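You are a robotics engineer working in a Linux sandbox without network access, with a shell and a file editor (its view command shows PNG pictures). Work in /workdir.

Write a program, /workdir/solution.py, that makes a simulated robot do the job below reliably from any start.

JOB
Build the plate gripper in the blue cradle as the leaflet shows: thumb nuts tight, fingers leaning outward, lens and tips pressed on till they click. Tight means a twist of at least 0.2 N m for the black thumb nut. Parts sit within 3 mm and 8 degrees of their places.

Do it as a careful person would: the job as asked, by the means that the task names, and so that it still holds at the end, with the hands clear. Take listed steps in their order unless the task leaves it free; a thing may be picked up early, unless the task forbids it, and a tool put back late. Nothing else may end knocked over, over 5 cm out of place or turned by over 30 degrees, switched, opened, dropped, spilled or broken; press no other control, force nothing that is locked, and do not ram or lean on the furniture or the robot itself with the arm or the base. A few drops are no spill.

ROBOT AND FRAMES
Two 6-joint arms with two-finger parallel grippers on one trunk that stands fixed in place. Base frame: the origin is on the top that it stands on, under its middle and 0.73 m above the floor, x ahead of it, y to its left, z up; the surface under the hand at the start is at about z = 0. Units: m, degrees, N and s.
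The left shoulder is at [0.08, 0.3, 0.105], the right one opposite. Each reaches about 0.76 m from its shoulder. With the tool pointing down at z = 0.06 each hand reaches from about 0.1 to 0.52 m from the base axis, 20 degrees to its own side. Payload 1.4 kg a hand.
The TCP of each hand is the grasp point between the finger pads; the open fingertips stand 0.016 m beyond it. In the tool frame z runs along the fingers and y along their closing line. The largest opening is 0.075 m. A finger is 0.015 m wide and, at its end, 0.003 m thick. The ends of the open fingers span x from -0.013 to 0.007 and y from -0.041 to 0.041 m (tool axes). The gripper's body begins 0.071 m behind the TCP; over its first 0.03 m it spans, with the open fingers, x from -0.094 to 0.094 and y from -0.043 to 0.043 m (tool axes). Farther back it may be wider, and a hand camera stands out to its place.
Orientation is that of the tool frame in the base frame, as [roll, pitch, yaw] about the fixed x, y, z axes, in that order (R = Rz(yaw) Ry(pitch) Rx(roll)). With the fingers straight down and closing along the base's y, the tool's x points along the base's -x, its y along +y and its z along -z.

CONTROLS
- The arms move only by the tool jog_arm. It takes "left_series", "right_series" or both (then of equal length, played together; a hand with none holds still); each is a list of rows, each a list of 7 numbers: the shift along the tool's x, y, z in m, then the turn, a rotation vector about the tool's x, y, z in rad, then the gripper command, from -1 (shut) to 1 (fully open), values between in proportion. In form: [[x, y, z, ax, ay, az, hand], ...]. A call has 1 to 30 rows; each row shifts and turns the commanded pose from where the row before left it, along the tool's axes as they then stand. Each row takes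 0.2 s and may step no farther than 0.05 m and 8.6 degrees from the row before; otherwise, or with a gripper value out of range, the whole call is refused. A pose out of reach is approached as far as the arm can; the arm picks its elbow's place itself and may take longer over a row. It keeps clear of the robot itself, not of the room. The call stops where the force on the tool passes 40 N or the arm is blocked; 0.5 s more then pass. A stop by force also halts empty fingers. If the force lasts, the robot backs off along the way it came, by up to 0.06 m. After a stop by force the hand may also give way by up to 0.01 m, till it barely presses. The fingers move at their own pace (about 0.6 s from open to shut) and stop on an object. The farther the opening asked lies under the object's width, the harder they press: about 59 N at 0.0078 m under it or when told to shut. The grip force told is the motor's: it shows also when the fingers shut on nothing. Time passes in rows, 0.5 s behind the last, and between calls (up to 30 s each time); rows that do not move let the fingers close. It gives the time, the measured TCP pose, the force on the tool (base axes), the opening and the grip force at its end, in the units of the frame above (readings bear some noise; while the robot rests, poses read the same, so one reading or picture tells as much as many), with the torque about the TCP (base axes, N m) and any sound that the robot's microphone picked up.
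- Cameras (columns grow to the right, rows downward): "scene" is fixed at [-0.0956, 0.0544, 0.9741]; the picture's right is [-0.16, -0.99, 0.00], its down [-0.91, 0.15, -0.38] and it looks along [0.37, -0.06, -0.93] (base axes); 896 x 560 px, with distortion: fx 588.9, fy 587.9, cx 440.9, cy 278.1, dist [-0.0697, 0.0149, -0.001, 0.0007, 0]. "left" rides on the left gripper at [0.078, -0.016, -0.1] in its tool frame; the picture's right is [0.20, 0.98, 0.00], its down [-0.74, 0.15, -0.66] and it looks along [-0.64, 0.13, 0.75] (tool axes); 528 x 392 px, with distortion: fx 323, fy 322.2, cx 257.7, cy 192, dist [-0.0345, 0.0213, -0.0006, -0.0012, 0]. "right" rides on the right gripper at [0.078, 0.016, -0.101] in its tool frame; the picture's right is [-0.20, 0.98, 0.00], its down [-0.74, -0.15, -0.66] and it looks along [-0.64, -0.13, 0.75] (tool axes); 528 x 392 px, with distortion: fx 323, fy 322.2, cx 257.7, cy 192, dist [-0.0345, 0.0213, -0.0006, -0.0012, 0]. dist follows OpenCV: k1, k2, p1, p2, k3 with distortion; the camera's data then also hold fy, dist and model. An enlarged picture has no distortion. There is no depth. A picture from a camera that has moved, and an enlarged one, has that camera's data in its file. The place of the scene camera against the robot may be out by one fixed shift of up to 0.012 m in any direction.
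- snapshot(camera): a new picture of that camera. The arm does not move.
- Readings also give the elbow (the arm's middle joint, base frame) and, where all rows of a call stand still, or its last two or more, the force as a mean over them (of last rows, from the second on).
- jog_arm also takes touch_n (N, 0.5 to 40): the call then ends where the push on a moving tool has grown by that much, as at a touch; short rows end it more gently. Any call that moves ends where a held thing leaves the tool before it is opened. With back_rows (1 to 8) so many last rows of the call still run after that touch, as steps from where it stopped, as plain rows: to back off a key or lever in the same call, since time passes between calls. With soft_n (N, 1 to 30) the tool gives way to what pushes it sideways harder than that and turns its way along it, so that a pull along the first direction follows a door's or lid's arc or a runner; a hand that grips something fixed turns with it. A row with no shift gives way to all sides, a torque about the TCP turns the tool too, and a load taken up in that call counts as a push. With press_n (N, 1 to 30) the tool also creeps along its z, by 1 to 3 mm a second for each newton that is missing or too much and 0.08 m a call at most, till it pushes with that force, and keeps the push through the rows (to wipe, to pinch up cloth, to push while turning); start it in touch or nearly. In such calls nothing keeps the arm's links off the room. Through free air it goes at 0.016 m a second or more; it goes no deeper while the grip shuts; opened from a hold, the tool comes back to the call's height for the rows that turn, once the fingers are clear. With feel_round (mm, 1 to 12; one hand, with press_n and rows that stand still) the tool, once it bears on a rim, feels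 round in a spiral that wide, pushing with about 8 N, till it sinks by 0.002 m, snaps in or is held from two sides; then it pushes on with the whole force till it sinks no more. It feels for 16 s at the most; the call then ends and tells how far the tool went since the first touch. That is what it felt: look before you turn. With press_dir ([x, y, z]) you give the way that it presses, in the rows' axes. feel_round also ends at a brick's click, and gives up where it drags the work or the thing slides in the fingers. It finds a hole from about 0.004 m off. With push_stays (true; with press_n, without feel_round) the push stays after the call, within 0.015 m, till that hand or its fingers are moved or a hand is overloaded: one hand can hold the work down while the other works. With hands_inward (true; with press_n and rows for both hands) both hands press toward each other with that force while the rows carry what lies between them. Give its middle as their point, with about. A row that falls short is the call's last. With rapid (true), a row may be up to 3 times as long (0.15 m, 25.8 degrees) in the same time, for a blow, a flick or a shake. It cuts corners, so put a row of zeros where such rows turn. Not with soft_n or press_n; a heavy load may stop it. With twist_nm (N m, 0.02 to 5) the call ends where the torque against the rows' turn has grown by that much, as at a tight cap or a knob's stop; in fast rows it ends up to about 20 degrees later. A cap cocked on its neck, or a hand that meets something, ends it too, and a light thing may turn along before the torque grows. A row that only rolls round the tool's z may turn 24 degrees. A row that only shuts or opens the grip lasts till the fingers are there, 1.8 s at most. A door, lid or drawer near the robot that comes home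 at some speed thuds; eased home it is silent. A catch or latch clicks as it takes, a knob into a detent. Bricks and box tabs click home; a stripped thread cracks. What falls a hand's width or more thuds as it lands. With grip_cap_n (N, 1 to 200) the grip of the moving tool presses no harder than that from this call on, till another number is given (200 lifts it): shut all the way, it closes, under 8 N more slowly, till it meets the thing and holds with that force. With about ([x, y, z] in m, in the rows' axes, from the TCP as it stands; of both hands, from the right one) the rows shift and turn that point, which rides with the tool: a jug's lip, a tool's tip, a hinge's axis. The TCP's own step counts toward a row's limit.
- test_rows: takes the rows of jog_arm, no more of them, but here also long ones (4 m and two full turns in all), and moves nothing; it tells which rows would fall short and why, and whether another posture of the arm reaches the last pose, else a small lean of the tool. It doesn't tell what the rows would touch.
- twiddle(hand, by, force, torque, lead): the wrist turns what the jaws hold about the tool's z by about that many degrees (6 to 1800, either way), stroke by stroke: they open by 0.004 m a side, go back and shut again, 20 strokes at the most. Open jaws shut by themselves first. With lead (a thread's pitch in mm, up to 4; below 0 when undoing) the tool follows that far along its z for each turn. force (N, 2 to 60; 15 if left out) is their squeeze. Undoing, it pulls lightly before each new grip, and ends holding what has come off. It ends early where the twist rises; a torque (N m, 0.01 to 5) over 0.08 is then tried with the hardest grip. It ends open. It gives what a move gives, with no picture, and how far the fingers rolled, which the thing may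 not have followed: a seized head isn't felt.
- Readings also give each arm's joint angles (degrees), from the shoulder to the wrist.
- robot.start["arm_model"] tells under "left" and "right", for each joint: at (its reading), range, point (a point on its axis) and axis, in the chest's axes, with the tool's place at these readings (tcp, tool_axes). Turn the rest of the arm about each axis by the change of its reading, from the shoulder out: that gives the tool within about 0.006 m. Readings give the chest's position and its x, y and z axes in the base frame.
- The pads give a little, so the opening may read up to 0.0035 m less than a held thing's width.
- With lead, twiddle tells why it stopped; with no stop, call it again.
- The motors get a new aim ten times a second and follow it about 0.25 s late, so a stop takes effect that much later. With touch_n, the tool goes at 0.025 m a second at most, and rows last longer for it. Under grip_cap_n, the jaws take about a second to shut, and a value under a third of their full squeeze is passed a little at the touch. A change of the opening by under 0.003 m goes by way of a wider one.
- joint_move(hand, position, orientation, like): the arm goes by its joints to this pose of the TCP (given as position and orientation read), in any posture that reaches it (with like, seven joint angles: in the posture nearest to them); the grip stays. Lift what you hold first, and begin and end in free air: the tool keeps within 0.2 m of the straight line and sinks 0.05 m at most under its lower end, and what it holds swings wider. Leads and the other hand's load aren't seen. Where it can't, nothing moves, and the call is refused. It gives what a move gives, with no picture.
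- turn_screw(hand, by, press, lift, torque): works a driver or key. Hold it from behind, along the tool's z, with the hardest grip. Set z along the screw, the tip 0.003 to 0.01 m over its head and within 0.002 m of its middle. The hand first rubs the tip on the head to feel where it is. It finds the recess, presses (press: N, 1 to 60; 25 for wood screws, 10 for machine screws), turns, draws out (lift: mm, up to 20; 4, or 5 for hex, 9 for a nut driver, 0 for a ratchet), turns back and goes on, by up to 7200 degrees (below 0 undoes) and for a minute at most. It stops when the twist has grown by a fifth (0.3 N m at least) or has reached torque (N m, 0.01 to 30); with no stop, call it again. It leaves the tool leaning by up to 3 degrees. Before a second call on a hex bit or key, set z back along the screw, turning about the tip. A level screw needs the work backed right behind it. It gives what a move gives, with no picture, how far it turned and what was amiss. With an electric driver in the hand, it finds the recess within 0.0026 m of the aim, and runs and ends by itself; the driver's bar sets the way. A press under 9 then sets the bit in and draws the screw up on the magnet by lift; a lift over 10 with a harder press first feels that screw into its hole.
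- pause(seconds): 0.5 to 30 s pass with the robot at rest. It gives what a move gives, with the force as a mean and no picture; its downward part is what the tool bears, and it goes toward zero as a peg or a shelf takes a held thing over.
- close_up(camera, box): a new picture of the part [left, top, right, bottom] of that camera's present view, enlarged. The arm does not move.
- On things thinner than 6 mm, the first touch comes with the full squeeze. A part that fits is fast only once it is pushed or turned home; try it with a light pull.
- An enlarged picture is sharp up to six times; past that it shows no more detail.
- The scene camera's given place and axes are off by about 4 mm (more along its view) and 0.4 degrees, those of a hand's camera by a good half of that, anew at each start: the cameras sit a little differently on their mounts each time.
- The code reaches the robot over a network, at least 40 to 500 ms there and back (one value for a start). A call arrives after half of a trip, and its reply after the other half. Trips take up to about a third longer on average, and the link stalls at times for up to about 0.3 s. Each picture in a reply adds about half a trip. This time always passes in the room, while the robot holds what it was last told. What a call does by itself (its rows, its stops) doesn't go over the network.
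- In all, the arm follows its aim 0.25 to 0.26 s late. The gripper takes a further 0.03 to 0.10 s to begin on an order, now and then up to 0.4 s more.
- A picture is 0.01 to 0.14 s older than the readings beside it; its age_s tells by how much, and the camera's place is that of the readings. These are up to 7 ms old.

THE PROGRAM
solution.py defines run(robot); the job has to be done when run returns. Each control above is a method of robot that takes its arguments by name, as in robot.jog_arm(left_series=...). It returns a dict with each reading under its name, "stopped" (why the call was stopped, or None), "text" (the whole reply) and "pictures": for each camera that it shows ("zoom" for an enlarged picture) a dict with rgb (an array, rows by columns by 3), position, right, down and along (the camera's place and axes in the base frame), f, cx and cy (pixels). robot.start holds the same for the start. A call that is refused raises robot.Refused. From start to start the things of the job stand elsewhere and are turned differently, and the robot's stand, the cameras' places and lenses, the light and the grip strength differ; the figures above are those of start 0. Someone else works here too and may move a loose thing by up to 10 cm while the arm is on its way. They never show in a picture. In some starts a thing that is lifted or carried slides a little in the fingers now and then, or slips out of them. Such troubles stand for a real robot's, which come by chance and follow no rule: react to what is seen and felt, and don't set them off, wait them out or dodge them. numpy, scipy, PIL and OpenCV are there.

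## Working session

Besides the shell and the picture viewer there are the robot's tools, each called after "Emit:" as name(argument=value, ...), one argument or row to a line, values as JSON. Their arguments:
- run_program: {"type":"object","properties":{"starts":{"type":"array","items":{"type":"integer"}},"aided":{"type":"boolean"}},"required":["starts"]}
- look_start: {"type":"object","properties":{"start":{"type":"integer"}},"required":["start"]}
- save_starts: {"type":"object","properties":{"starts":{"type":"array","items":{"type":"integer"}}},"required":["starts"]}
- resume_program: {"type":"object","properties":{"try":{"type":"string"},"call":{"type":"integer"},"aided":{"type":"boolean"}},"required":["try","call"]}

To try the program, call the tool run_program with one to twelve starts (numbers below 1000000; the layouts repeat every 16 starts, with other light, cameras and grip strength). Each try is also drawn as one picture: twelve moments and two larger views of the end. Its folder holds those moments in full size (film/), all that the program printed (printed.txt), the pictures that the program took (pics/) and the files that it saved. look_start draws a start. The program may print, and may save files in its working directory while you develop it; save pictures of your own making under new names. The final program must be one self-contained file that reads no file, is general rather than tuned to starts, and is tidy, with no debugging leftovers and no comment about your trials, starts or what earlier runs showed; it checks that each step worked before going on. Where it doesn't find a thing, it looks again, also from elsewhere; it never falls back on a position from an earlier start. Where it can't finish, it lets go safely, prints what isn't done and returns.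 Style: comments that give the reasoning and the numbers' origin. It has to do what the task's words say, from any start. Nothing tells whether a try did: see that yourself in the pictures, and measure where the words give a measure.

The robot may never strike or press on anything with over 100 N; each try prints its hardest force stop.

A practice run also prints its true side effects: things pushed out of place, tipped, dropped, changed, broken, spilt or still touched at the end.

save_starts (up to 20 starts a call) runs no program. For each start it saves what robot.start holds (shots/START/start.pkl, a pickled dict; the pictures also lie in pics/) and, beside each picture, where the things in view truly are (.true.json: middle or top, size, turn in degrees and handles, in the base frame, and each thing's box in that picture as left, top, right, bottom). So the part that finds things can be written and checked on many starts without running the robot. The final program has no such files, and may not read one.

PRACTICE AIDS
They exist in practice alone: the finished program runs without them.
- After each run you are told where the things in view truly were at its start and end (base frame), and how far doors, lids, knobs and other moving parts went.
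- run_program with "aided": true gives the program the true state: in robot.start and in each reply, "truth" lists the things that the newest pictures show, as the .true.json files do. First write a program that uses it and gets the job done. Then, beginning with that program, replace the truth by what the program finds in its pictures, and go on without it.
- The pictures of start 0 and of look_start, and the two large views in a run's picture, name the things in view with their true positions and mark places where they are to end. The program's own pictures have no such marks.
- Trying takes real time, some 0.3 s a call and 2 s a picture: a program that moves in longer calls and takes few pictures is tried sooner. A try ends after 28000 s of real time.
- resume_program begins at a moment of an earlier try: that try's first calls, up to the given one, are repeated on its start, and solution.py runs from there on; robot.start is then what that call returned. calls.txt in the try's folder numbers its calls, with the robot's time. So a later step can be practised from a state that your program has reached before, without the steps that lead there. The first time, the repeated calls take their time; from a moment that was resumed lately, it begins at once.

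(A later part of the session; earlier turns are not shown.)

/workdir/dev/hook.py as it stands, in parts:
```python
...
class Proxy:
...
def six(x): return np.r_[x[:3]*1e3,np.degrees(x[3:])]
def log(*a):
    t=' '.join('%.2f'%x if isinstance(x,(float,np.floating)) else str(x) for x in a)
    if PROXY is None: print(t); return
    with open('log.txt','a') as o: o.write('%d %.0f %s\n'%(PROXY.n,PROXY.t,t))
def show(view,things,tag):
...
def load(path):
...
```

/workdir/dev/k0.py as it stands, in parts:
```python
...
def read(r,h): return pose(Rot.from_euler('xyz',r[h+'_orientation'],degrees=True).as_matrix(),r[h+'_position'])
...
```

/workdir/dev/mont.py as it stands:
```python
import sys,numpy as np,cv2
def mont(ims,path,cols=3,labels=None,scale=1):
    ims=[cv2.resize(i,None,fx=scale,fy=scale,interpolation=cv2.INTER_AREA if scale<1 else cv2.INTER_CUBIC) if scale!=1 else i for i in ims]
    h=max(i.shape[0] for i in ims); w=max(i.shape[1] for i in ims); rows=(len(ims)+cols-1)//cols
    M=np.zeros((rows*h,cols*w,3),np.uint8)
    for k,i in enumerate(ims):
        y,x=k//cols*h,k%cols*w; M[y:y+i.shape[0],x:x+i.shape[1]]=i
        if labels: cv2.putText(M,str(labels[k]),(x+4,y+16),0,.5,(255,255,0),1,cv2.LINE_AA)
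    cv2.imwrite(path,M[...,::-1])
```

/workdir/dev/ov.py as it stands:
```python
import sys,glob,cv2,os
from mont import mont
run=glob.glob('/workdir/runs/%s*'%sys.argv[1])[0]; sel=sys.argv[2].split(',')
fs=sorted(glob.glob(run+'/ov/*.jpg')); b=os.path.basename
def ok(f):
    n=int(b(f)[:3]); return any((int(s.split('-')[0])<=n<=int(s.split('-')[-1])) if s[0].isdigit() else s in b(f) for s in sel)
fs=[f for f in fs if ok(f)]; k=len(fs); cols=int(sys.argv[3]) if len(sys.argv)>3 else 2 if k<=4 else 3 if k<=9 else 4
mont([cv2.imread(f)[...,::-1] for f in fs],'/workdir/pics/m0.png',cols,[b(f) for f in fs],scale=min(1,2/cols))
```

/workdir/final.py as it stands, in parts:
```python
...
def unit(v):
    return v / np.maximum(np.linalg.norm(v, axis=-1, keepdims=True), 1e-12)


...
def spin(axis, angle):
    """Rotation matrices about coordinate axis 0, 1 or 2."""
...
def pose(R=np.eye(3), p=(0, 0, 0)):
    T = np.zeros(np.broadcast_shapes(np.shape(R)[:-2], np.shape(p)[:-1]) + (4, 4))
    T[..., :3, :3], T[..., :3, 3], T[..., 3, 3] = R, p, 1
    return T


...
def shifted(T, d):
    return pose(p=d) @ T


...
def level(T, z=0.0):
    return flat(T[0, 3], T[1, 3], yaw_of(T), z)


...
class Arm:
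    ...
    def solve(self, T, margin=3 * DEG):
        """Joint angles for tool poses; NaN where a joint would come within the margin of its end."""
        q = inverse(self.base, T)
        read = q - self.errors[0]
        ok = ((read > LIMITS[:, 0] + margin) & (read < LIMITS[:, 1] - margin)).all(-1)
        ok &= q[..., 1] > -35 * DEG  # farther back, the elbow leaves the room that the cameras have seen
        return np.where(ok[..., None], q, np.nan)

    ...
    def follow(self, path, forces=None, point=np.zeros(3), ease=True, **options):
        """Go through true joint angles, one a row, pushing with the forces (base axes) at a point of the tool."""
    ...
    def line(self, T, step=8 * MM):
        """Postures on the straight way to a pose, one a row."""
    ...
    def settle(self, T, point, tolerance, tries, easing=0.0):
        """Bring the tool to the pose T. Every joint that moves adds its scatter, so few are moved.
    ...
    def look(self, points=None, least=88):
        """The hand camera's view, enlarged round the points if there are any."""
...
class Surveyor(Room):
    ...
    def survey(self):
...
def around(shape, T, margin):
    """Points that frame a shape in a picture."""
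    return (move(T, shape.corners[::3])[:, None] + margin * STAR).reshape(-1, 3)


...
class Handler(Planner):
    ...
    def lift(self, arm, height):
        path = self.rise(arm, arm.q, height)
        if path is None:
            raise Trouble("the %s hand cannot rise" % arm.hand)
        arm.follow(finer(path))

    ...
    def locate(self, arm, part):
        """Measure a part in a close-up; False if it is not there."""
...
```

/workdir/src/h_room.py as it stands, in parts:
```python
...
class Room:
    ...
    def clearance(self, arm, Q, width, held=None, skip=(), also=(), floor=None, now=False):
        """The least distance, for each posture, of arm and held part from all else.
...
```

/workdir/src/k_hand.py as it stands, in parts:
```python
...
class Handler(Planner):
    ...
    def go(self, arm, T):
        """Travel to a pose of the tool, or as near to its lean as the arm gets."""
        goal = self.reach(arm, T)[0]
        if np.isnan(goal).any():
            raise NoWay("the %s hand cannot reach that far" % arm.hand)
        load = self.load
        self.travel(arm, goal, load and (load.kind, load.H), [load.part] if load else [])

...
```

Emit:
run_program(
  starts=[13,29,45,61,77,0,1,2,6,9],
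)

```text
start 13: the program ran to its end; ended at 359 s after 113 calls; force stops 0; side effects: none; picture: runs/043_start13/film.png
truly, at the start (base frame, m): drive motor middle [0.266, -0.294, 0.025], turned -176.0 degrees; gripper housing middle [0.249, 0.035, 0.02], turned 30.0 degrees; crank disc middle [0.467, -0.069, 0.008], turned 170.0 degrees; gripper cover middle [0.462, -0.474, 0.014], turned -104.0 degrees; jaw slider middle [0.369, -0.051, 0.017], turned -154.0 degrees; gripper finger middle [0.52, -0.138, 0.032], turned -171.0 degrees; jaw slider middle [0.545, -0.232, 0.017], turned -60.0 degrees; gripper finger middle [0.653, -0.339, 0.032], turned 171.0 degrees; lamp lens middle [0.621, -0.28, 0.009], turned 140.0 degrees; black thumb nut middle [0.277, 0.211, 0.008], turned 164.0 degrees; finger tip middle [0.556, -0.087, 0.009], turned 146.0 degrees; black thumb nut middle [0.312, -0.017, 0.008], turned -64.0 degrees; finger tip middle [0.751, -0.141, 0.009], turned -131.0 degrees; leaflet middle [0.604, 0.08, 0.133], turned -45.0 degrees
truly, at the end (base frame, m): drive motor middle [0.266, -0.294, 0.025], turned -176.0 degrees; gripper housing middle [0.249, 0.035, 0.02], turned 30.0 degrees; crank disc middle [0.467, -0.069, 0.008], turned 170.0 degrees; gripper cover middle [0.462, -0.474, 0.014], turned -104.0 degrees; jaw slider middle [0.369, -0.051, 0.017], turned -154.0 degrees; gripper finger middle [0.52, -0.138, 0.032], turned -171.0 degrees; jaw slider middle [0.545, -0.232, 0.017], turned -60.0 degrees; gripper finger middle [0.653, -0.339, 0.032], turned 171.0 degrees; lamp lens middle [0.621, -0.28, 0.009], turned 140.0 degrees; black thumb nut middle [0.277, 0.211, 0.008], turned 164.0 degrees; finger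 tip middle [0.556, -0.087, 0.009], turned 146.0 degrees; black thumb nut middle [0.312, -0.017, 0.008], turned -64.0 degrees; finger tip middle [0.817, -0.121, 0.009], turned -157.0 degrees
sNone r0.72 t64 z1.00 sNone r0.73 t64 z1.00 lost

start 29: the program ran to its end; ended at 365 s after 112 calls; force stops 0; side effects: none; picture: runs/043_start29/film.png
truly, at the start (base frame, m): drive motor middle [0.266, -0.294, 0.025], turned -176.0 degrees; gripper housing middle [0.249, 0.035, 0.02], turned 30.0 degrees; crank disc middle [0.467, -0.069, 0.008], turned 170.0 degrees; gripper cover middle [0.462, -0.474, 0.014], turned -104.0 degrees; jaw slider middle [0.369, -0.051, 0.017], turned -154.0 degrees; gripper finger middle [0.52, -0.138, 0.032], turned -171.0 degrees; jaw slider middle [0.545, -0.232, 0.017], turned -60.0 degrees; gripper finger middle [0.653, -0.339, 0.032], turned 171.0 degrees; lamp lens middle [0.621, -0.28, 0.009], turned 140.0 degrees; black thumb nut middle [0.277, 0.211, 0.008], turned 164.0 degrees; finger tip middle [0.556, -0.087, 0.009], turned 146.0 degrees; black thumb nut middle [0.312, -0.017, 0.008], turned -64.0 degrees; finger tip middle [0.751, -0.141, 0.009], turned -131.0 degrees; leaflet middle [0.604, 0.08, 0.133], turned -45.0 degrees
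truly, at the end (base frame, m): drive motor middle [0.266, -0.294, 0.025], turned -176.0 degrees; gripper housing middle [0.249, 0.035, 0.02], turned 30.0 degrees; crank disc middle [0.467, -0.069, 0.008], turned 170.0 degrees; gripper cover middle [0.462, -0.474, 0.014], turned -104.0 degrees; jaw slider middle [0.369, -0.051, 0.017], turned -154.0 degrees; gripper finger middle [0.52, -0.138, 0.032], turned -171.0 degrees; jaw slider middle [0.545, -0.232, 0.017], turned -60.0 degrees; gripper finger middle [0.653, -0.339, 0.032], turned 171.0 degrees; lamp lens middle [0.621, -0.28, 0.009], turned 140.0 degrees; black thumb nut middle [0.277, 0.211, 0.008], turned 164.0 degrees; finger tip middle [0.556, -0.087, 0.009], turned 146.0 degrees; black thumb nut middle [0.312, -0.017, 0.008], turned -64.0 degrees; finger tip middle [0.748, -0.127, 0.009], turned -140.0 degrees
sNone r0.73 t64 z1.00 T stopped in row 9 (right hand): the held thing left the tool; the commanded pose is now the measured one T neither hand can take the toppled finger tip

start 45: the program ran to its end; ended at 351 s after 104 calls; force stops 0; side effects: none; picture: runs/043_start45/film.png
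truly, at the start (base frame, m): drive motor middle [0.266, -0.294, 0.025], turned -176.0 degrees; gripper housing middle [0.249, 0.035, 0.02], turned 30.0 degrees; crank disc middle [0.467, -0.069, 0.008], turned 170.0 degrees; gripper cover middle [0.462, -0.474, 0.014], turned -104.0 degrees; jaw slider middle [0.369, -0.051, 0.017], turned -154.0 degrees; gripper finger middle [0.52, -0.138, 0.032], turned -171.0 degrees; jaw slider middle [0.545, -0.232, 0.017], turned -60.0 degrees; gripper finger middle [0.653, -0.339, 0.032], turned 171.0 degrees; lamp lens middle [0.621, -0.28, 0.009], turned 140.0 degrees; black thumb nut middle [0.277, 0.211, 0.008], turned 164.0 degrees; finger tip middle [0.556, -0.087, 0.009], turned 146.0 degrees; black thumb nut middle [0.312, -0.017, 0.008], turned -64.0 degrees; finger tip middle [0.751, -0.141, 0.009], turned -131.0 degrees; leaflet middle [0.604, 0.08, 0.133], turned -45.0 degrees
truly, at the end (base frame, m): drive motor middle [0.266, -0.294, 0.025], turned -176.0 degrees; gripper housing middle [0.249, 0.035, 0.02], turned 30.0 degrees; crank disc middle [0.467, -0.069, 0.008], turned 170.0 degrees; gripper cover middle [0.462, -0.474, 0.014], turned -104.0 degrees; jaw slider middle [0.369, -0.051, 0.017], turned -154.0 degrees; gripper finger middle [0.52, -0.138, 0.032], turned -171.0 degrees; jaw slider middle [0.545, -0.232, 0.017], turned -60.0 degrees; gripper finger middle [0.653, -0.339, 0.032], turned 171.0 degrees; lamp lens middle [0.621, -0.28, 0.009], turned 140.0 degrees; black thumb nut middle [0.277, 0.211, 0.008], turned 164.0 degrees; finger tip middle [0.556, -0.087, 0.009], turned 146.0 degrees; black thumb nut middle [0.312, -0.017, 0.008], turned -64.0 degrees; finger tip middle [0.7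, -0.142, 0.009], turned -139.0 degrees
sNone r0.72 t64 z1.00 sNone r0.67 t60 z1.00 T neither hand can bring the finger tip to its place

start 61: the program ran to its end; ended at 299 s after 99 calls; force stops 0; side effects: none; picture: runs/043_start61/film.png
truly, at the start (base frame, m): drive motor middle [0.266, -0.294, 0.025], turned -176.0 degrees; gripper housing middle [0.249, 0.035, 0.02], turned 30.0 degrees; crank disc middle [0.467, -0.069, 0.008], turned 170.0 degrees; gripper cover middle [0.462, -0.474, 0.014], turned -104.0 degrees; jaw slider middle [0.369, -0.051, 0.017], turned -154.0 degrees; gripper finger middle [0.52, -0.138, 0.032], turned -171.0 degrees; jaw slider middle [0.545, -0.232, 0.017], turned -60.0 degrees; gripper finger middle [0.653, -0.339, 0.032], turned 171.0 degrees; lamp lens middle [0.621, -0.28, 0.009], turned 140.0 degrees; black thumb nut middle [0.277, 0.211, 0.008], turned 164.0 degrees; finger tip middle [0.556, -0.087, 0.009], turned 146.0 degrees; black thumb nut middle [0.312, -0.017, 0.008], turned -64.0 degrees; finger tip middle [0.751, -0.141, 0.009], turned -131.0 degrees; leaflet middle [0.604, 0.08, 0.133], turned -45.0 degrees
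truly, at the end (base frame, m): drive motor middle [0.266, -0.294, 0.025], turned -176.0 degrees; gripper housing middle [0.249, 0.035, 0.02], turned 30.0 degrees; crank disc middle [0.467, -0.069, 0.008], turned 170.0 degrees; gripper cover middle [0.462, -0.474, 0.014], turned -104.0 degrees; jaw slider middle [0.369, -0.051, 0.017], turned -154.0 degrees; gripper finger middle [0.52, -0.138, 0.032], turned -171.0 degrees; jaw slider middle [0.545, -0.232, 0.017], turned -60.0 degrees; gripper finger middle [0.653, -0.339, 0.032], turned 171.0 degrees; lamp lens middle [0.621, -0.28, 0.009], turned 140.0 degrees; black thumb nut middle [0.277, 0.211, 0.008], turned 164.0 degrees; finger tip middle [0.556, -0.087, 0.009], turned 146.0 degrees; black thumb nut middle [0.312, -0.017, 0.008], turned -64.0 degrees; finger tip middle [0.75, -0.132, 0.009], turned -128.0 degrees
sNone r0.72 t64 z1.00 T the jaws closed to 0 mm on the finger tip sNone r0.73 t64 z1.00 T neither hand can bring the finger tip to its place

start 77: the program ran to its end; ended at 301 s after 112 calls; force stops 0; side effects: none; picture: runs/043_start77/film.png
truly, at the start (base frame, m): drive motor middle [0.266, -0.294, 0.025], turned -176.0 degrees; gripper housing middle [0.249, 0.035, 0.02], turned 30.0 degrees; crank disc middle [0.467, -0.069, 0.008], turned 170.0 degrees; gripper cover middle [0.462, -0.474, 0.014], turned -104.0 degrees; jaw slider middle [0.369, -0.051, 0.017], turned -154.0 degrees; gripper finger middle [0.52, -0.138, 0.032], turned -171.0 degrees; jaw slider middle [0.545, -0.232, 0.017], turned -60.0 degrees; gripper finger middle [0.653, -0.339, 0.032], turned 171.0 degrees; lamp lens middle [0.621, -0.28, 0.009], turned 140.0 degrees; black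 thumb nut middle [0.277, 0.211, 0.008], turned 164.0 degrees; finger tip middle [0.556, -0.087, 0.009], turned 146.0 degrees; black thumb nut middle [0.312, -0.017, 0.008], turned -64.0 degrees; finger tip middle [0.751, -0.141, 0.009], turned -131.0 degrees; leaflet middle [0.604, 0.08, 0.133], turned -45.0 degrees
truly, at the end (base frame, m): drive motor middle [0.266, -0.294, 0.025], turned -176.0 degrees; gripper housing middle [0.249, 0.035, 0.02], turned 30.0 degrees; crank disc middle [0.467, -0.069, 0.008], turned 170.0 degrees; gripper cover middle [0.462, -0.474, 0.014], turned -104.0 degrees; jaw slider middle [0.369, -0.051, 0.017], turned -154.0 degrees; gripper finger middle [0.52, -0.138, 0.032], turned -171.0 degrees; jaw slider middle [0.545, -0.232, 0.017], turned -60.0 degrees; gripper finger middle [0.653, -0.339, 0.032], turned 171.0 degrees; lamp lens middle [0.621, -0.28, 0.009], turned 140.0 degrees; black thumb nut middle [0.277, 0.211, 0.008], turned 164.0 degrees; finger tip middle [0.556, -0.087, 0.009], turned 146.0 degrees; black thumb nut middle [0.312, -0.017, 0.008], turned -64.0 degrees; finger tip middle [0.752, -0.127, 0.009], turned -141.0 degrees
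sNone r0.72 t64 z1.00 T stopped in row 6 (right hand): the held thing left the tool; the commanded pose is now the measured one sNone r0.73 t64 z1.00 sNone r0.73 t64 z1.00 T stopped in row 7 (right hand): the held thing left the tool; the commanded pose is now the measured one T neither hand can take the toppled finger tip

start 0: the program ran to its end; ended at 468 s after 155 calls; force stops 0; side effects: none; picture: runs/043_start0/film.png
truly, at the start (base frame, m): drive motor middle [0.193, 0.126, 0.025], turned -164.0 degrees; gripper housing middle [0.323, 0.263, 0.02], turned -22.0 degrees; crank disc middle [0.406, 0.086, 0.008], turned 112.0 degrees; gripper cover middle [0.38, -0.088, 0.014], turned -82.0 degrees; jaw slider middle [0.472, -0.058, 0.017], turned -112.0 degrees; gripper finger middle [0.384, -0.281, 0.032], turned 104.0 degrees; jaw slider middle [0.386, -0.221, 0.017], turned -98.0 degrees; gripper finger middle [0.219, -0.21, 0.032], turned 161.0 degrees; lamp lens middle [0.18, -0.316, 0.009], turned 111.0 degrees; black thumb nut middle [0.322, 0.062, 0.008], turned -141.0 degrees; finger tip middle [0.359, -0.383, 0.009], turned -60.0 degrees; black thumb nut middle [0.441, -0.275, 0.008], turned 70.0 degrees; finger tip middle [0.505, -0.144, 0.009], turned -67.0 degrees; leaflet middle [0.634, -0.12, 0.133], turned -90.0 degrees
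truly, at the end (base frame, m): drive motor middle [0.193, 0.126, 0.025], turned -164.0 degrees; gripper housing middle [0.323, 0.263, 0.02], turned -22.0 degrees; crank disc middle [0.406, 0.086, 0.008], turned 112.0 degrees; gripper cover middle [0.38, -0.088, 0.014], turned -82.0 degrees; jaw slider middle [0.472, -0.058, 0.017], turned -112.0 degrees; gripper finger middle [0.461, 0.101, 0.032], turned -29.0 degrees; jaw slider middle [0.386, -0.221, 0.017], turned -98.0 degrees; gripper finger middle [0.219, -0.21, 0.032], turned 161.0 degrees; lamp lens middle [0.18, -0.316, 0.009], turned 111.0 degrees; black thumb nut middle [0.299, 0.06, 0.008], turned -148.0 degrees; finger tip middle [0.359, -0.383, 0.009], turned -60.0 degrees; black thumb nut middle [0.441, -0.275, 0.008], turned 70.0 degrees; finger tip middle [0.505, -0.144, 0.009], turned -67.0 degrees; standard vial middle [0.285, -0.74, 0.033], turned -90.0 degrees; tool module middle [0.26, -0.821, 0.021], turned -84.0 degrees
finger 180: s2 r0.27 t-4 z-0.43 s2 r0.43 t-36 z0.97 s0 r0.29 t-16 z1.00 up 
"solution.py", line 13, in topple
    log('topple',az,cost,target[:3,2:].T); print(part.kind.name,az,end=': ')
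                         ~~~~~~^^^^^^^
TypeError: 'NoneType' object is not subscriptable

start 1: the program ran to its end; ended at 721 s after 213 calls; force stops 0; side effects: none; picture: runs/043_start1/film.png
truly, at the start (base frame, m): gripper housing middle [0.4, 0.023, 0.02], turned 88.0 degrees; crank disc middle [0.497, 0.185, 0.008], turned 143.0 degrees; gripper cover middle [0.388, -0.178, 0.014], turned 19.0 degrees; jaw slider middle [0.477, -0.346, 0.017], turned -33.0 degrees; gripper finger middle [0.321, -0.412, 0.032], turned 99.0 degrees; jaw slider middle [0.305, 0.13, 0.017], turned 152.0 degrees; gripper finger middle [0.168, -0.127, 0.032], turned -137.0 degrees; lamp lens middle [0.252, -0.213, 0.009], turned -130.0 degrees; black thumb nut middle [0.131, 0.198, 0.008], turned 5.0 degrees; finger tip middle [0.54, -0.33, 0.009], turned -148.0 degrees; black thumb nut middle [0.374, 0.355, 0.008], turned -105.0 degrees; finger tip middle [0.169, -0.229, 0.009], turned -159.0 degrees; leaflet middle [0.634, -0.02, 0.133], turned -90.0 degrees
truly, at the end (base frame, m): drive motor middle [0.164, 0.142, 0.025], turned 8.0 degrees; gripper housing middle [0.4, 0.023, 0.02], turned 88.0 degrees; crank disc middle [0.497, 0.185, 0.008], turned 143.0 degrees; gripper cover middle [0.388, -0.178, 0.014], turned 19.0 degrees; jaw slider middle [0.477, -0.346, 0.017], turned -33.0 degrees; gripper finger middle [0.3, -0.337, 0.008], turned -132.0 degrees; jaw slider middle [0.305, 0.13, 0.017], turned 152.0 degrees; gripper finger middle [0.168, -0.127, 0.032], turned -137.0 degrees; lamp lens middle [0.252, -0.213, 0.009], turned -130.0 degrees; finger tip middle [0.54, -0.33, 0.009], turned -148.0 degrees; black thumb nut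 middle [0.374, 0.355, 0.008], turned -105.0 degrees; finger tip middle [0.169, -0.229, 0.009], turned -159.0 degrees; tool module middle [0.26, -0.721, 0.021], turned -84.0 degrees
finger 180: lost 
^
  File "/workdir/src/k_hand.py", line 222, in take
    raise Trouble("the %s does not lie in the jaws as it should" % kind.title)
e_arm.Trouble: the finger tip does not lie in the jaws as it should

start 2: the program ran to its end; ended at 477 s after 152 calls; force stops 0; side effects: none; picture: runs/043_start2/film.png
truly, at the start (base frame, m): drive motor middle [0.35, 0.172, 0.025], turned -131.0 degrees; gripper housing middle [0.408, -0.06, 0.02], turned 98.0 degrees; crank disc middle [0.178, 0.299, 0.008], turned -153.0 degrees; gripper cover middle [0.171, -0.222, 0.014], turned -92.0 degrees; jaw slider middle [0.485, 0.218, 0.017], turned 148.0 degrees; gripper finger middle [0.306, -0.233, 0.032], turned 8.0 degrees; jaw slider middle [0.179, -0.065, 0.017], turned -59.0 degrees; gripper finger middle [0.404, -0.258, 0.032], turned 127.0 degrees; lamp lens middle [0.414, -0.333, 0.009], turned 53.0 degrees; black thumb nut middle [0.488, 0.083, 0.008], turned -117.0 degrees; finger tip middle [0.47, -0.214, 0.009], turned 108.0 degrees; black thumb nut middle [0.181, 0.028, 0.008], turned -28.0 degrees; finger tip middle [0.232, -0.125, 0.009], turned 113.0 degrees; leaflet middle [0.634, -0.02, 0.133], turned -90.0 degrees
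truly, at the end (base frame, m): drive motor middle [0.35, 0.172, 0.025], turned -131.0 degrees; gripper housing middle [0.408, -0.06, 0.02], turned 98.0 degrees; crank disc middle [0.178, 0.299, 0.008], turned -153.0 degrees; gripper cover middle [0.171, -0.222, 0.014], turned -92.0 degrees; jaw slider middle [0.485, 0.218, 0.017], turned 148.0 degrees; gripper finger middle [0.341, -0.22, 0.032], turned -102.0 degrees; jaw slider middle [0.179, -0.065, 0.017], turned -59.0 degrees; gripper finger middle [0.404, -0.258, 0.032], turned 127.0 degrees; lamp lens middle [0.414, -0.333, 0.009], turned 53.0 degrees; black thumb nut middle [0.488, 0.083, 0.008], turned -117.0 degrees; finger tip middle [0.47, -0.214, 0.009], turned 108.0 degrees; black thumb nut middle [0.133, 0.14, 0.011], turned -65.0 degrees; standard vial middle [0.285, -0.64, 0.033], turned -90.0 degrees; tool module middle [0.26, -0.721, 0.021], turned -84.0 degrees; vial module middle [0.357, -0.723, 0.021], turned -93.0 degrees
finger 180: s2 r0.22 t52 z0.98 s2 r0.22 t48 z0.97 up 
nut 270: lost

start 6: the program ran to its end; ended at 339 s after 119 calls; force stops 0; side effects: none; picture: runs/043_start6/film.png
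truly, at the start (base frame, m): drive motor middle [0.491, 0.243, 0.025], turned 58.0 degrees; gripper housing middle [0.256, 0.177, 0.02], turned -16.0 degrees; crank disc middle [0.414, 0.189, 0.008], turned -44.0 degrees; gripper cover middle [0.245, -0.207, 0.014], turned -18.0 degrees; jaw slider middle [0.44, -0.369, 0.017], turned -74.0 degrees; gripper finger middle [0.252, -0.331, 0.032], turned 88.0 degrees; gripper finger middle [0.593, -0.292, 0.032], turned 32.0 degrees; lamp lens middle [0.5, 0.077, 0.009], turned 111.0 degrees; black thumb nut middle [0.37, 0.084, 0.008], turned 26.0 degrees; finger tip middle [0.397, -0.169, 0.009], turned -177.0 degrees; black thumb nut middle [0.396, 0.038, 0.008], turned -88.0 degrees; finger tip middle [0.498, -0.222, 0.009], turned -17.0 degrees; level probe middle [0.405, -0.64, 0.03], turned -90.0 degrees; leaflet middle [0.634, -0.02, 0.133], turned -90.0 degrees; teach pin middle [0.365, -0.64, 0.03], turned -90.0 degrees; solvent bottle middle [0.445, -0.64, 0.036], turned -90.0 degrees
truly, at the end (base frame, m): drive motor middle [0.491, 0.243, 0.025], turned 58.0 degrees; gripper housing middle [0.256, 0.177, 0.02], turned -16.0 degrees; crank disc middle [0.414, 0.189, 0.008], turned -44.0 degrees; gripper cover middle [0.245, -0.207, 0.014], turned -18.0 degrees; jaw slider middle [0.44, -0.369, 0.017], turned -74.0 degrees; gripper finger middle [0.134, -0.103, 0.032], turned -165.0 degrees; jaw slider middle [0.136, -0.002, 0.017], turned 100.0 degrees; gripper finger middle [0.593, -0.292, 0.032], turned 32.0 degrees; lamp lens middle [0.135, 0.153, 0.009], turned 63.0 degrees; black thumb nut middle [0.37, 0.084, 0.008], turned 26.0 degrees; finger tip middle [0.397, -0.169, 0.009], turned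 -177.0 degrees; finger tip middle [0.498, -0.222, 0.009], turned -17.0 degrees; standard vial middle [0.285, -0.64, 0.033], turned -90.0 degrees; standard vial middle [0.325, -0.64, 0.033], turned -90.0 degrees; teach pin middle [0.365, -0.64, 0.03], turned -90.0 degrees; level probe middle [0.405, -0.64, 0.03], turned -90.0 degrees
finger 0: s0 r0.32 t44 z1.00 up 
lens 0: up

start 9: the program ran to its end; ended at 381 s after 149 calls; force stops 0; side effects: none; picture: runs/043_start9/film.png
truly, at the start (base frame, m): drive motor middle [0.4, 0.142, 0.025], turned -19.0 degrees; gripper housing middle [0.248, 0.123, 0.02], turned -149.0 degrees; crank disc middle [0.453, 0.216, 0.008], turned -108.0 degrees; gripper cover middle [0.135, -0.088, 0.014], turned -71.0 degrees; jaw slider middle [0.394, -0.076, 0.017], turned 96.0 degrees; gripper finger middle [0.385, -0.398, 0.032], turned -135.0 degrees; jaw slider middle [0.408, -0.153, 0.017], turned 127.0 degrees; gripper finger middle [0.478, -0.118, 0.032], turned 41.0 degrees; lamp lens middle [0.358, -0.217, 0.009], turned -63.0 degrees; black thumb nut middle [0.232, 0.273, 0.008], turned -142.0 degrees; black thumb nut middle [0.283, 0.334, 0.008], turned -56.0 degrees; finger tip middle [0.37, -0.311, 0.009], turned 46.0 degrees; level probe middle [0.405, -0.64, 0.03], turned -90.0 degrees; teach pin middle [0.365, -0.64, 0.03], turned -90.0 degrees; leaflet middle [0.634, -0.02, 0.133], turned -90.0 degrees; solvent bottle middle [0.445, -0.64, 0.036], turned -90.0 degrees
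truly, at the end (base frame, m): drive motor middle [0.4, 0.142, 0.025], turned -19.0 degrees; gripper housing middle [0.248, 0.123, 0.02], turned -149.0 degrees; crank disc middle [0.453, 0.216, 0.008], turned -108.0 degrees; gripper cover middle [0.135, -0.088, 0.014], turned -71.0 degrees; jaw slider middle [0.394, -0.076, 0.017], turned 96.0 degrees; gripper finger middle [0.219, -0.257, 0.032], turned 120.0 degrees; gripper finger middle [0.478, -0.118, 0.032], turned 41.0 degrees; lamp lens middle [0.358, -0.217, 0.009], turned -63.0 degrees; black thumb nut middle [0.232, 0.273, 0.008], turned -142.0 degrees; finger tip middle [0.393, 0.051, 0.009], turned -144.0 degrees; black thumb nut middle [0.369, 0.222, 0.011], turned -80.0 degrees; finger tip middle [0.37, -0.311, 0.009], turned 46.0 degrees; standard vial middle [0.285, -0.64, 0.033], turned -90.0 degrees; standard vial middle [0.325, -0.64, 0.033], turned -90.0 degrees; teach pin middle [0.365, -0.64, 0.03], turned -90.0 degrees; level probe middle [0.405, -0.64, 0.03], turned -90.0 degrees
finger 0: s2 r0.30 t4 z-0.43 T the finger does not lie in the jaws as it should s2 r0.30 t40 z-0.43 s2 r0.25 t0 z-0.43 s0 r0.29 t40 z1.00 up 
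nut 180: lost
```

```bash
cd /workdir; sed -n 60,161p src/a_kin.py; for s in 13 29 45 61 77; do echo == $s; grep -vE "trim" runs/043_start$s/log.txt | sed -n '/plan/,$p' | cut -c1-140 | head -24; done
```

```text
def move(T, X):
    return X @ np.swapaxes(T[..., :3, :3], -1, -2) + (T[..., None, :3, 3] if T.ndim > 2 else T[:3, 3])


def shifted(T, d):
    return pose(p=d) @ T


def nudge(T, origin, x):
    """T shifted by x[:3] and turned by x[3:] about origin."""
    R = rot(x[3:])
    return pose(R, origin - R @ origin + x[:3]) @ T


def gap(A, B):
    """Shift and turn that lead from pose A to pose B, in the axes they are given in."""
    return np.r_[B[:3, 3] - A[:3, 3], rotvec(B[:3, :3] @ A[:3, :3].T)]


def blend(A, B, t):
    return nudge(A, A[:3, 3], gap(A, B) * t)


def yaw_of(T):
    return np.arctan2(T[..., 1, 0], T[..., 0, 0])


def level(T, z=0.0):
    return flat(T[0, 3], T[1, 3], yaw_of(T), z)


def wrap(angle):
    return (angle + np.pi) % (2 * np.pi) - np.pi


# ----------------------------------------------------------------------------
# Kinematics. The lengths are those of robot.start["arm_model"]. The joints are
# yaw, three pitches, wrist swing and roll; the TCP lies 44 mm off the roll axis.
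# ----------------------------------------------------------------------------

SHOULDER = np.array([0.02, 0.0, 0.105])
UPPER_ARM = np.array([0.0, 0.0, 0.26403])
FOREARM = np.array([-0.060, 0.0, 0.245])
WRIST = np.array([0.0, 0.0, 0.074])
TOOL = np.array([0.044, 0.0, 0.1663])
BASES = {"left": np.array([0.06, 0.3, 0.0]), "right": np.array([0.06, -0.3, 0.0])}
LIMITS = np.array([[-148, 148], [-88, 118], [2, 175], [-88, 88], [-88, 88], [-118, 118]]) * DEG


def chain(base, q):
    """Tool pose, and a point on and the direction of each joint's axis."""
    q = np.moveaxis(np.asarray(q, float), -1, 0)
    R1 = spin(2, q[0])
    R2, R3, R4 = (R1 @ spin(1, a) for a in np.cumsum(q[1:4], 0))
    R6 = R4 @ spin(0, q[4]) @ spin(2, q[5])
    p2 = base + R1 @ SHOULDER
    p3 = p2 + R2 @ UPPER_ARM
    p4 = p3 + R3 @ FOREARM
    p5 = p4 + R4 @ WRIST
    points = np.stack([base + 0 * p2, p2, p3, p4, p5, p5], -2)
    axes = np.stack([R1[..., 2], R1[..., 1], R1[..., 1], R1[..., 1], R4[..., 0], R6[..., 2]], -2)
    return pose(R6, p5 + R6 @ TOOL), points, axes


def forward(base, q):
    return chain(base, q)[0]


def jacobian(base, q, point):
    _, points, axes = chain(base, q)
    return np.vstack([np.cross(axes, point - points).T, axes.T])


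def inverse(base, T):
    """Joint angles for tool poses, elbow up; NaN beyond the stretched arm."""
    R = T[..., :3, :3]
    w = T[..., :3, 3] - R @ TOOL - base
    q1 = np.arctan2(w[..., 1], w[..., 0])
    R = spin(2, -q1) @ R
    pitch = np.arctan2(R[..., 0, 2], R[..., 2, 2]) % (2 * np.pi)
    q5 = -np.arcsin(np.clip(R[..., 1, 2], -1, 1))
    q6 = np.arctan2(R[..., 1, 0], R[..., 1, 1])
    r = np.hypot(w[..., 0], w[..., 1]) - SHOULDER[0] - WRIST[2] * np.sin(pitch)
    z = w[..., 2] - SHOULDER[2] - WRIST[2] * np.cos(pitch)
    a, b = UPPER_ARM[2], np.linalg.norm(FOREARM)
    c = (r * r + z * z - a * a - b * b) / (2 * a * b)
    bend = np.arccos(np.where(np.abs(c) <= 1, c, np.nan))
    q2 = np.arctan2(r, z) - np.arctan2(b * np.sin(bend), a + b * np.cos(bend))
    q3 = bend - np.arctan2(FOREARM[0], FOREARM[2])
    return np.stack([q1, q2, q3, pitch - q2 - q3, q5, q6], -1)


def read_pose(reply, hand):
    R = Rotation.from_euler("xyz", reply[hand + "_orientation"], degrees=True)
    return pose(R.as_matrix(), reply[hand + "_position"])


def camera_pose(picture):
    u, _, v = np.linalg.svd(np.array([picture[k] for k in ("right", "down", "along")]).T)
    return pose(u @ v, picture["position"])
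== 13
84 274 plan tip right (0, 10.5, 17, 40, 64, 0) None 8.63 0.72 1.00 3.17
88 287 locate tip [-1.27  0.03  0.48  0.07  0.12 -0.  ] 0.71
88 287 plan tip right (0, 10.5, 17, 40, 64, 0) None 9.77 0.73 1.00 2.14
91 292 locate tip [29.91  1.33  4.66  0.01  0.06  0.  ] 0.12
91 292 hunt ['tip'] [ 0.76 -0.14 -0.  ]
95 301 hunt ['tip'] [ 0.72 -0.23  0.  ]
98 308 hunt ['tip'] [ 0.77 -0.09  0.  ]
102 323 hunt ['tip'] [ 0.68 -0.3   0.  ]
105 331 hunt ['tip'] [ 0.59 -0.09  0.  ]
108 341 hunt ['tip'] [ 0.17 -0.34  0.  ]
== 29
88 287 plan tip right (0, 10.5, 17, 40, 64, 0) None 11.05 0.73 1.00 2.11
92 302 locate tip [-2.21 -0.98  3.98 -0.11  0.07  0.  ] 0.57
94 309 at pinch [-1.99 -0.27 -3.32 -0.12  0.47 -0.04] [-1.74 -0.74  4.63]
95 311 gripped 16.60 17.00 12.60
96 314 NEWKEYS {'stopped in row 9 (right hand)': 'the held thing left the tool; the commanded pose is now the measured one'}
96 314 STOPPED stopped in row 9 (right hand): the held thing left the tool; the commanded pose is now the measured one
96 314 TROUBLE stopped in row 9 (right hand): the held thing left the tool; the commanded pose is now the measured one
96 314 recover: lost tip [ 0.74 -0.15  0.  ]
99 318 hunt ['tip'] [ 0.74 -0.15  0.  ]
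102 323 hunt ['tip'] [ 0.7  -0.24  0.  ]
105 330 hunt ['tip'] [ 0.59 -0.12  0.  ]
108 340 hunt ['tip'] [ 0.78 -0.08  0.  ]
111 355 TROUBLE neither hand can take the toppled finger tip
== 45
87 274 plan tip right (0, 10.5, 17, 40, 64, 0) None 7.48 0.72 1.00 3.22
90 284 locate tip [-2.21  0.33  1.2   0.08 -0.2  -0.  ] 0.67
92 291 at pinch [-1.99  0.17 -2.89 -0.25  0.37  0.22] [-0.95 -0.57  3.82]
93 292 gripped 18.30 17.00 9.20
94 298 dragged 23 [-52.81 -10.61  -0.96  -0.12  -1.05   0.54] [-3.1  0.9  2.1] 16.60
97 302 hunt ['tip'] [ 0.7  -0.15  0.  ]
99 306 plan tip right (0, 10.5, 17, 40, 60, 0) None 4.93 0.67 1.00 14.88
102 327 locate tip [-2.16  0.09  1.34  0.17  0.14 -0.  ] 0.63
102 327 TROUBLE neither hand can bring the finger tip to its place
== 61
87 258 plan tip right (0, 10.5, 17, 40, 64, 0) None 5.00 0.72 1.00 3.66
90 268 locate tip [-0.73 -0.01  0.55 -0.01 -0.02  0.  ] 0.68
92 275 at pinch [-1.02 -0.92  3.43 -0.11  0.37 -0.08] [-0.99 -0.15  1.  ]
93 277 gripped 0.00 17.00 27.80
93 277 TROUBLE the jaws closed to 0 mm on the finger tip
94 280 plan tip right (0, 10.5, 17, 40, 64, 0) None 10.81 0.73 1.00 2.85
97 285 locate tip [ 1.5   0.24  3.34  0.03  0.08 -0.  ] 0.54
97 285 TROUBLE neither hand can bring the finger tip to its place
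== 77
76 205 plan tip right (0, 10.5, 17, 40, 64, 0) None 8.63 0.72 1.00 3.46
80 221 locate tip [-3.    0.12  1.4   0.01 -0.07  0.  ] 0.63
82 228 at pinch [-3.55  0.52 -2.95 -0.13  0.55  0.25] [-4.52 -1.15  3.05]
83 229 gripped 17.20 17.00 12.20
84 231 NEWKEYS {'stopped in row 6 (right hand)': 'the held thing left the tool; the commanded pose is now the measured one'}
84 231 STOPPED stopped in row 6 (right hand): the held thing left the tool; the commanded pose is now the measured one
84 231 TROUBLE stopped in row 6 (right hand): the held thing left the tool; the commanded pose is now the measured one
84 231 recover: lost tip [ 0.75 -0.14  0.  ]
87 235 hunt ['tip'] [ 0.75 -0.14  0.  ]
89 240 plan tip right (0, 10.5, 17, 40, 64, 0) None 13.44 0.73 1.00 2.52
92 249 locate tip [-2.11  0.04  2.02 -0.03  0.15  0.  ] 0.63
92 249 plan tip right (0, 10.5, 17, 40, 64, 0) None 14.62 0.73 1.00 2.20
95 254 locate tip [1.41 2.07 0.22 0.01 0.08 0.  ] 0.35
97 259 at pinch [-4.28 -0.55 -4.48 -0.3   1.03 -0.  ] [-3.49 -0.85  3.43]
98 261 gripped 18.30 17.00 12.00
99 263 NEWKEYS {'stopped in row 7 (right hand)': 'the held thing left the tool; the commanded pose is now the measured one'}
99 263 STOPPED stopped in row 7 (right hand): the held thing left the tool; the commanded pose is now the measured one
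99 263 TROUBLE stopped in row 7 (right hand): the held thing left the tool; the commanded pose is now the measured one
99 263 recover: lost tip [ 0.76 -0.14  0.01]
102 266 hunt ['tip'] [ 0.76 -0.14  0.  ]
105 273 hunt ['tip'] [ 0.72 -0.23  0.  ]
108 279 hunt ['tip'] [ 0.77 -0.09  0.  ]
111 293 TROUBLE neither hand can take the toppled finger tip
```

```bash
cd /workdir/dev; ls ../runs/043_start{13,29,45,61,77}/s*survey.pkl; cat > rake.py <<'E'
import sys; sys.path[:0]=['/workdir/src','/workdir/dev']
from l_build import *
import hook,time,traceback,glob
START=29; TILT=60; FORCE=1.5; OVER=10
def raking(job,arm,part,tilt,roll,over):
    d=part.T[:3,3]-arm.base
    R=spin(2,np.arctan2(d[1],d[0]))@spin(1,-tilt*DEG)@DOWN@spin(2,roll*DEG)
    c=np.array([-1-.4*over,-np.sign(R[2,1])*(3+.18*over),TIP_Z/MM-over])*MM
    edge=part.T[:3,3]+.0065*unit(d*[1,1,0])+.0176*EZ
    return pose(R,edge-R@c),c
def run(robot):
    r=hook.Proxy(robot); job=hook.load(glob.glob('/workdir/runs/043_start%d/s*survey.pkl'%START)[0])
    near=lambda p:min(np.linalg.norm(p.T[:3,3]-a.base) for a in job.arms)
    part=max(job.parts,key=near); arm=job.arms[1]
    try:
        for tilt in range(TILT,76,2):
            opts=[]
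            for roll in (90,-90):
                T,c=raking(job,arm,part,tilt,roll,OVER); Q=arm.solve(shifted(T,np.outer([0,.03],EZ)))
                opts.append((np.nan_to_num(Q[0,2]/DEG)*(not np.isnan(Q).any()),job.clearance(arm,Q[0],0,skip=[part])[0],roll))
            print(tilt,opts)
            bend,room,roll=max(opts,key=lambda o:o[1])
            if bend>35: break
        arm.aim=0.; job.go(arm,shifted(T:=raking(job,arm,part,tilt,roll,OVER)[0],.03*EZ))
        job.locate(arm,part)
        T,c=raking(job,arm,part,tilt,roll,OVER)
        arm.follow(arm.line(shifted(T,.008*EZ),4*MM)); job.locate(arm,part)
        T,c=raking(job,arm,part,tilt,roll,OVER); arm.settle(shifted(T,.006*EZ),c,(1.5,3,3,3),4); log('over',six(gap(T,arm.tool)))
        path=arm.line(T,3*MM)
        arm.follow(path+path[-1:]*3,np.outer(np.clip(np.arange(-len(path),3)/2+.5,0,1),-FORCE*EZ),c,False); log('on',six(gap(T,arm.tool)),arm.force)
        inward=unit((arm.base-T[:3,3])*[1,1,0]); start=arm.tool
        for k in range(4):
            show(arm.look(around(part.kind.shape,shifted(part.T,(arm.tool-start)[:3,3]),.015)),[(part.kind.shape,shifted(part.T,(arm.tool-start)[:3,3]))],'rake')
            path=arm.line(shifted(level(start,start[2,3])@inv(level(start,start[2,3]))@start,.02*(k+1)*inward),3*MM)
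            arm.follow(path,np.tile(-FORCE*EZ,(len(path),1)),c,False); log('drawn',six(gap(start,arm.tool)),arm.force)
        show(arm.look(around(part.kind.shape,shifted(part.T,(arm.tool-start)[:3,3]),.015)),[(part.kind.shape,shifted(part.T,(arm.tool-start)[:3,3]))],'rake')
        job.lift(arm,.04); show(arm.look(),[],'after')
    except Exception: print(traceback.format_exc()[-400:])
    print(open('log.txt').read())
E
cp rake.py ../solution.py
```

```text
../runs/043_start13/s084_survey.pkl
../runs/043_start29/s088_survey.pkl
../runs/043_start45/s087_survey.pkl
../runs/043_start61/s087_survey.pkl
../runs/043_start77/s076_survey.pkl
```

Emit:
resume_program(
  try="043_start29",
  call=88,
)

```text
start 29: the program ran to its end; ended at 326 s after 22 calls; force stops 0; side effects: none; picture: runs/044_start29/film.png
truly, at the start (base frame, m): drive motor middle [0.266, -0.294, 0.025], turned -176.0 degrees; gripper housing middle [0.249, 0.035, 0.02], turned 30.0 degrees; crank disc middle [0.467, -0.069, 0.008], turned 170.0 degrees; gripper cover middle [0.462, -0.474, 0.014], turned -104.0 degrees; jaw slider middle [0.369, -0.051, 0.017], turned -154.0 degrees; gripper finger middle [0.52, -0.138, 0.032], turned -171.0 degrees; jaw slider middle [0.545, -0.232, 0.017], turned -60.0 degrees; gripper finger middle [0.653, -0.339, 0.032], turned 171.0 degrees; lamp lens middle [0.621, -0.28, 0.009], turned 140.0 degrees; black thumb nut middle [0.277, 0.211, 0.008], turned 164.0 degrees; finger tip middle [0.556, -0.087, 0.009], turned 146.0 degrees; black thumb nut middle [0.312, -0.017, 0.008], turned -64.0 degrees; finger tip middle [0.751, -0.141, 0.009], turned -131.0 degrees; leaflet middle [0.604, 0.08, 0.133], turned -45.0 degrees
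truly, at the end (base frame, m): drive motor middle [0.266, -0.294, 0.025], turned -176.0 degrees; gripper housing middle [0.249, 0.035, 0.02], turned 30.0 degrees; crank disc middle [0.467, -0.069, 0.008], turned 170.0 degrees; gripper cover middle [0.462, -0.474, 0.014], turned -104.0 degrees; jaw slider middle [0.369, -0.051, 0.017], turned -154.0 degrees; gripper finger middle [0.52, -0.138, 0.032], turned -171.0 degrees; jaw slider middle [0.545, -0.232, 0.017], turned -60.0 degrees; gripper finger middle [0.653, -0.339, 0.032], turned 171.0 degrees; lamp lens middle [0.621, -0.28, 0.009], turned 140.0 degrees; black thumb nut middle [0.277, 0.211, 0.008], turned 164.0 degrees; finger tip middle [0.556, -0.087, 0.009], turned 146.0 degrees; black thumb nut middle [0.312, -0.017, 0.008], turned -64.0 degrees; finger tip middle [0.682, -0.157, 0.009], turned -131.0 degrees; leaflet middle [0.604, 0.08, 0.133], turned -45.0 degrees; solvent bottle middle [0.909, -0.491, 0.036], turned -45.0 degrees
60 [(np.float64(32.3273530956311), np.float64(-0.012221883575328116), 90), (np.float64(32.32735309563094), np.float64(-0.04814224389496482), -90)]
62 [(np.float64(38.04576924021721), np.float64(-0.011927306875405283), 90), (np.float64(38.04576924021709), np.float64(-0.048659880464031045), -90)]
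91 299 locate tip [-8.23  3.08  1.35 -0.07 -0.01  0.  ] 0.02
93 301 locate tip [-16.95   6.9    1.17   0.    -0.1   -0.  ] 0.07
94 304     trim [ 0.04  0.2  -2.26  0.03 -0.    0.03] [ 0.    0.54  0.    0.   -0.16  0.  ]
95 305     trim [ 0.1  -0.06 -1.43 -0.02 -0.01 -0.09] [0.   0.   0.   0.87 0.24 0.  ]
96 307     trim [ 0.1   0.02 -1.36 -0.02 -0.04 -0.05] [ 0.    0.    0.    0.8   0.16 -0.14]
97 308     trim [ 1.1   0.72 -0.34  0.08 -0.21  0.02] [ 0.    0.37  0.   -0.93 -0.23  0.14]
98 310 over [-0.72 -0.02  1.24  0.09  0.42  0.14]
99 311 on [-0.68 -1.56  0.06 -0.13 -0.03 -0.31] [1.53 0.17 1.63]
101 314 drawn [-17.13  -4.07   0.3    0.3   -1.15   0.06] [5.9 1.3 0.5]
103 317 drawn [-36.48  -8.11   0.26   0.1   -1.27  -0.06] [4.  2.  0.8]
105 320 drawn [-55.46 -12.95   0.35   0.24  -1.44  -0.16] [5.4 0.7 0.2]
107 323 drawn [-75.17 -17.57   0.58   0.17  -1.14  -0.04] [4.4 0.8 0.5]
```

```bash
cd /workdir/dev; python ov.py 044_start29 89-120 4
```

```text
(no output)
```

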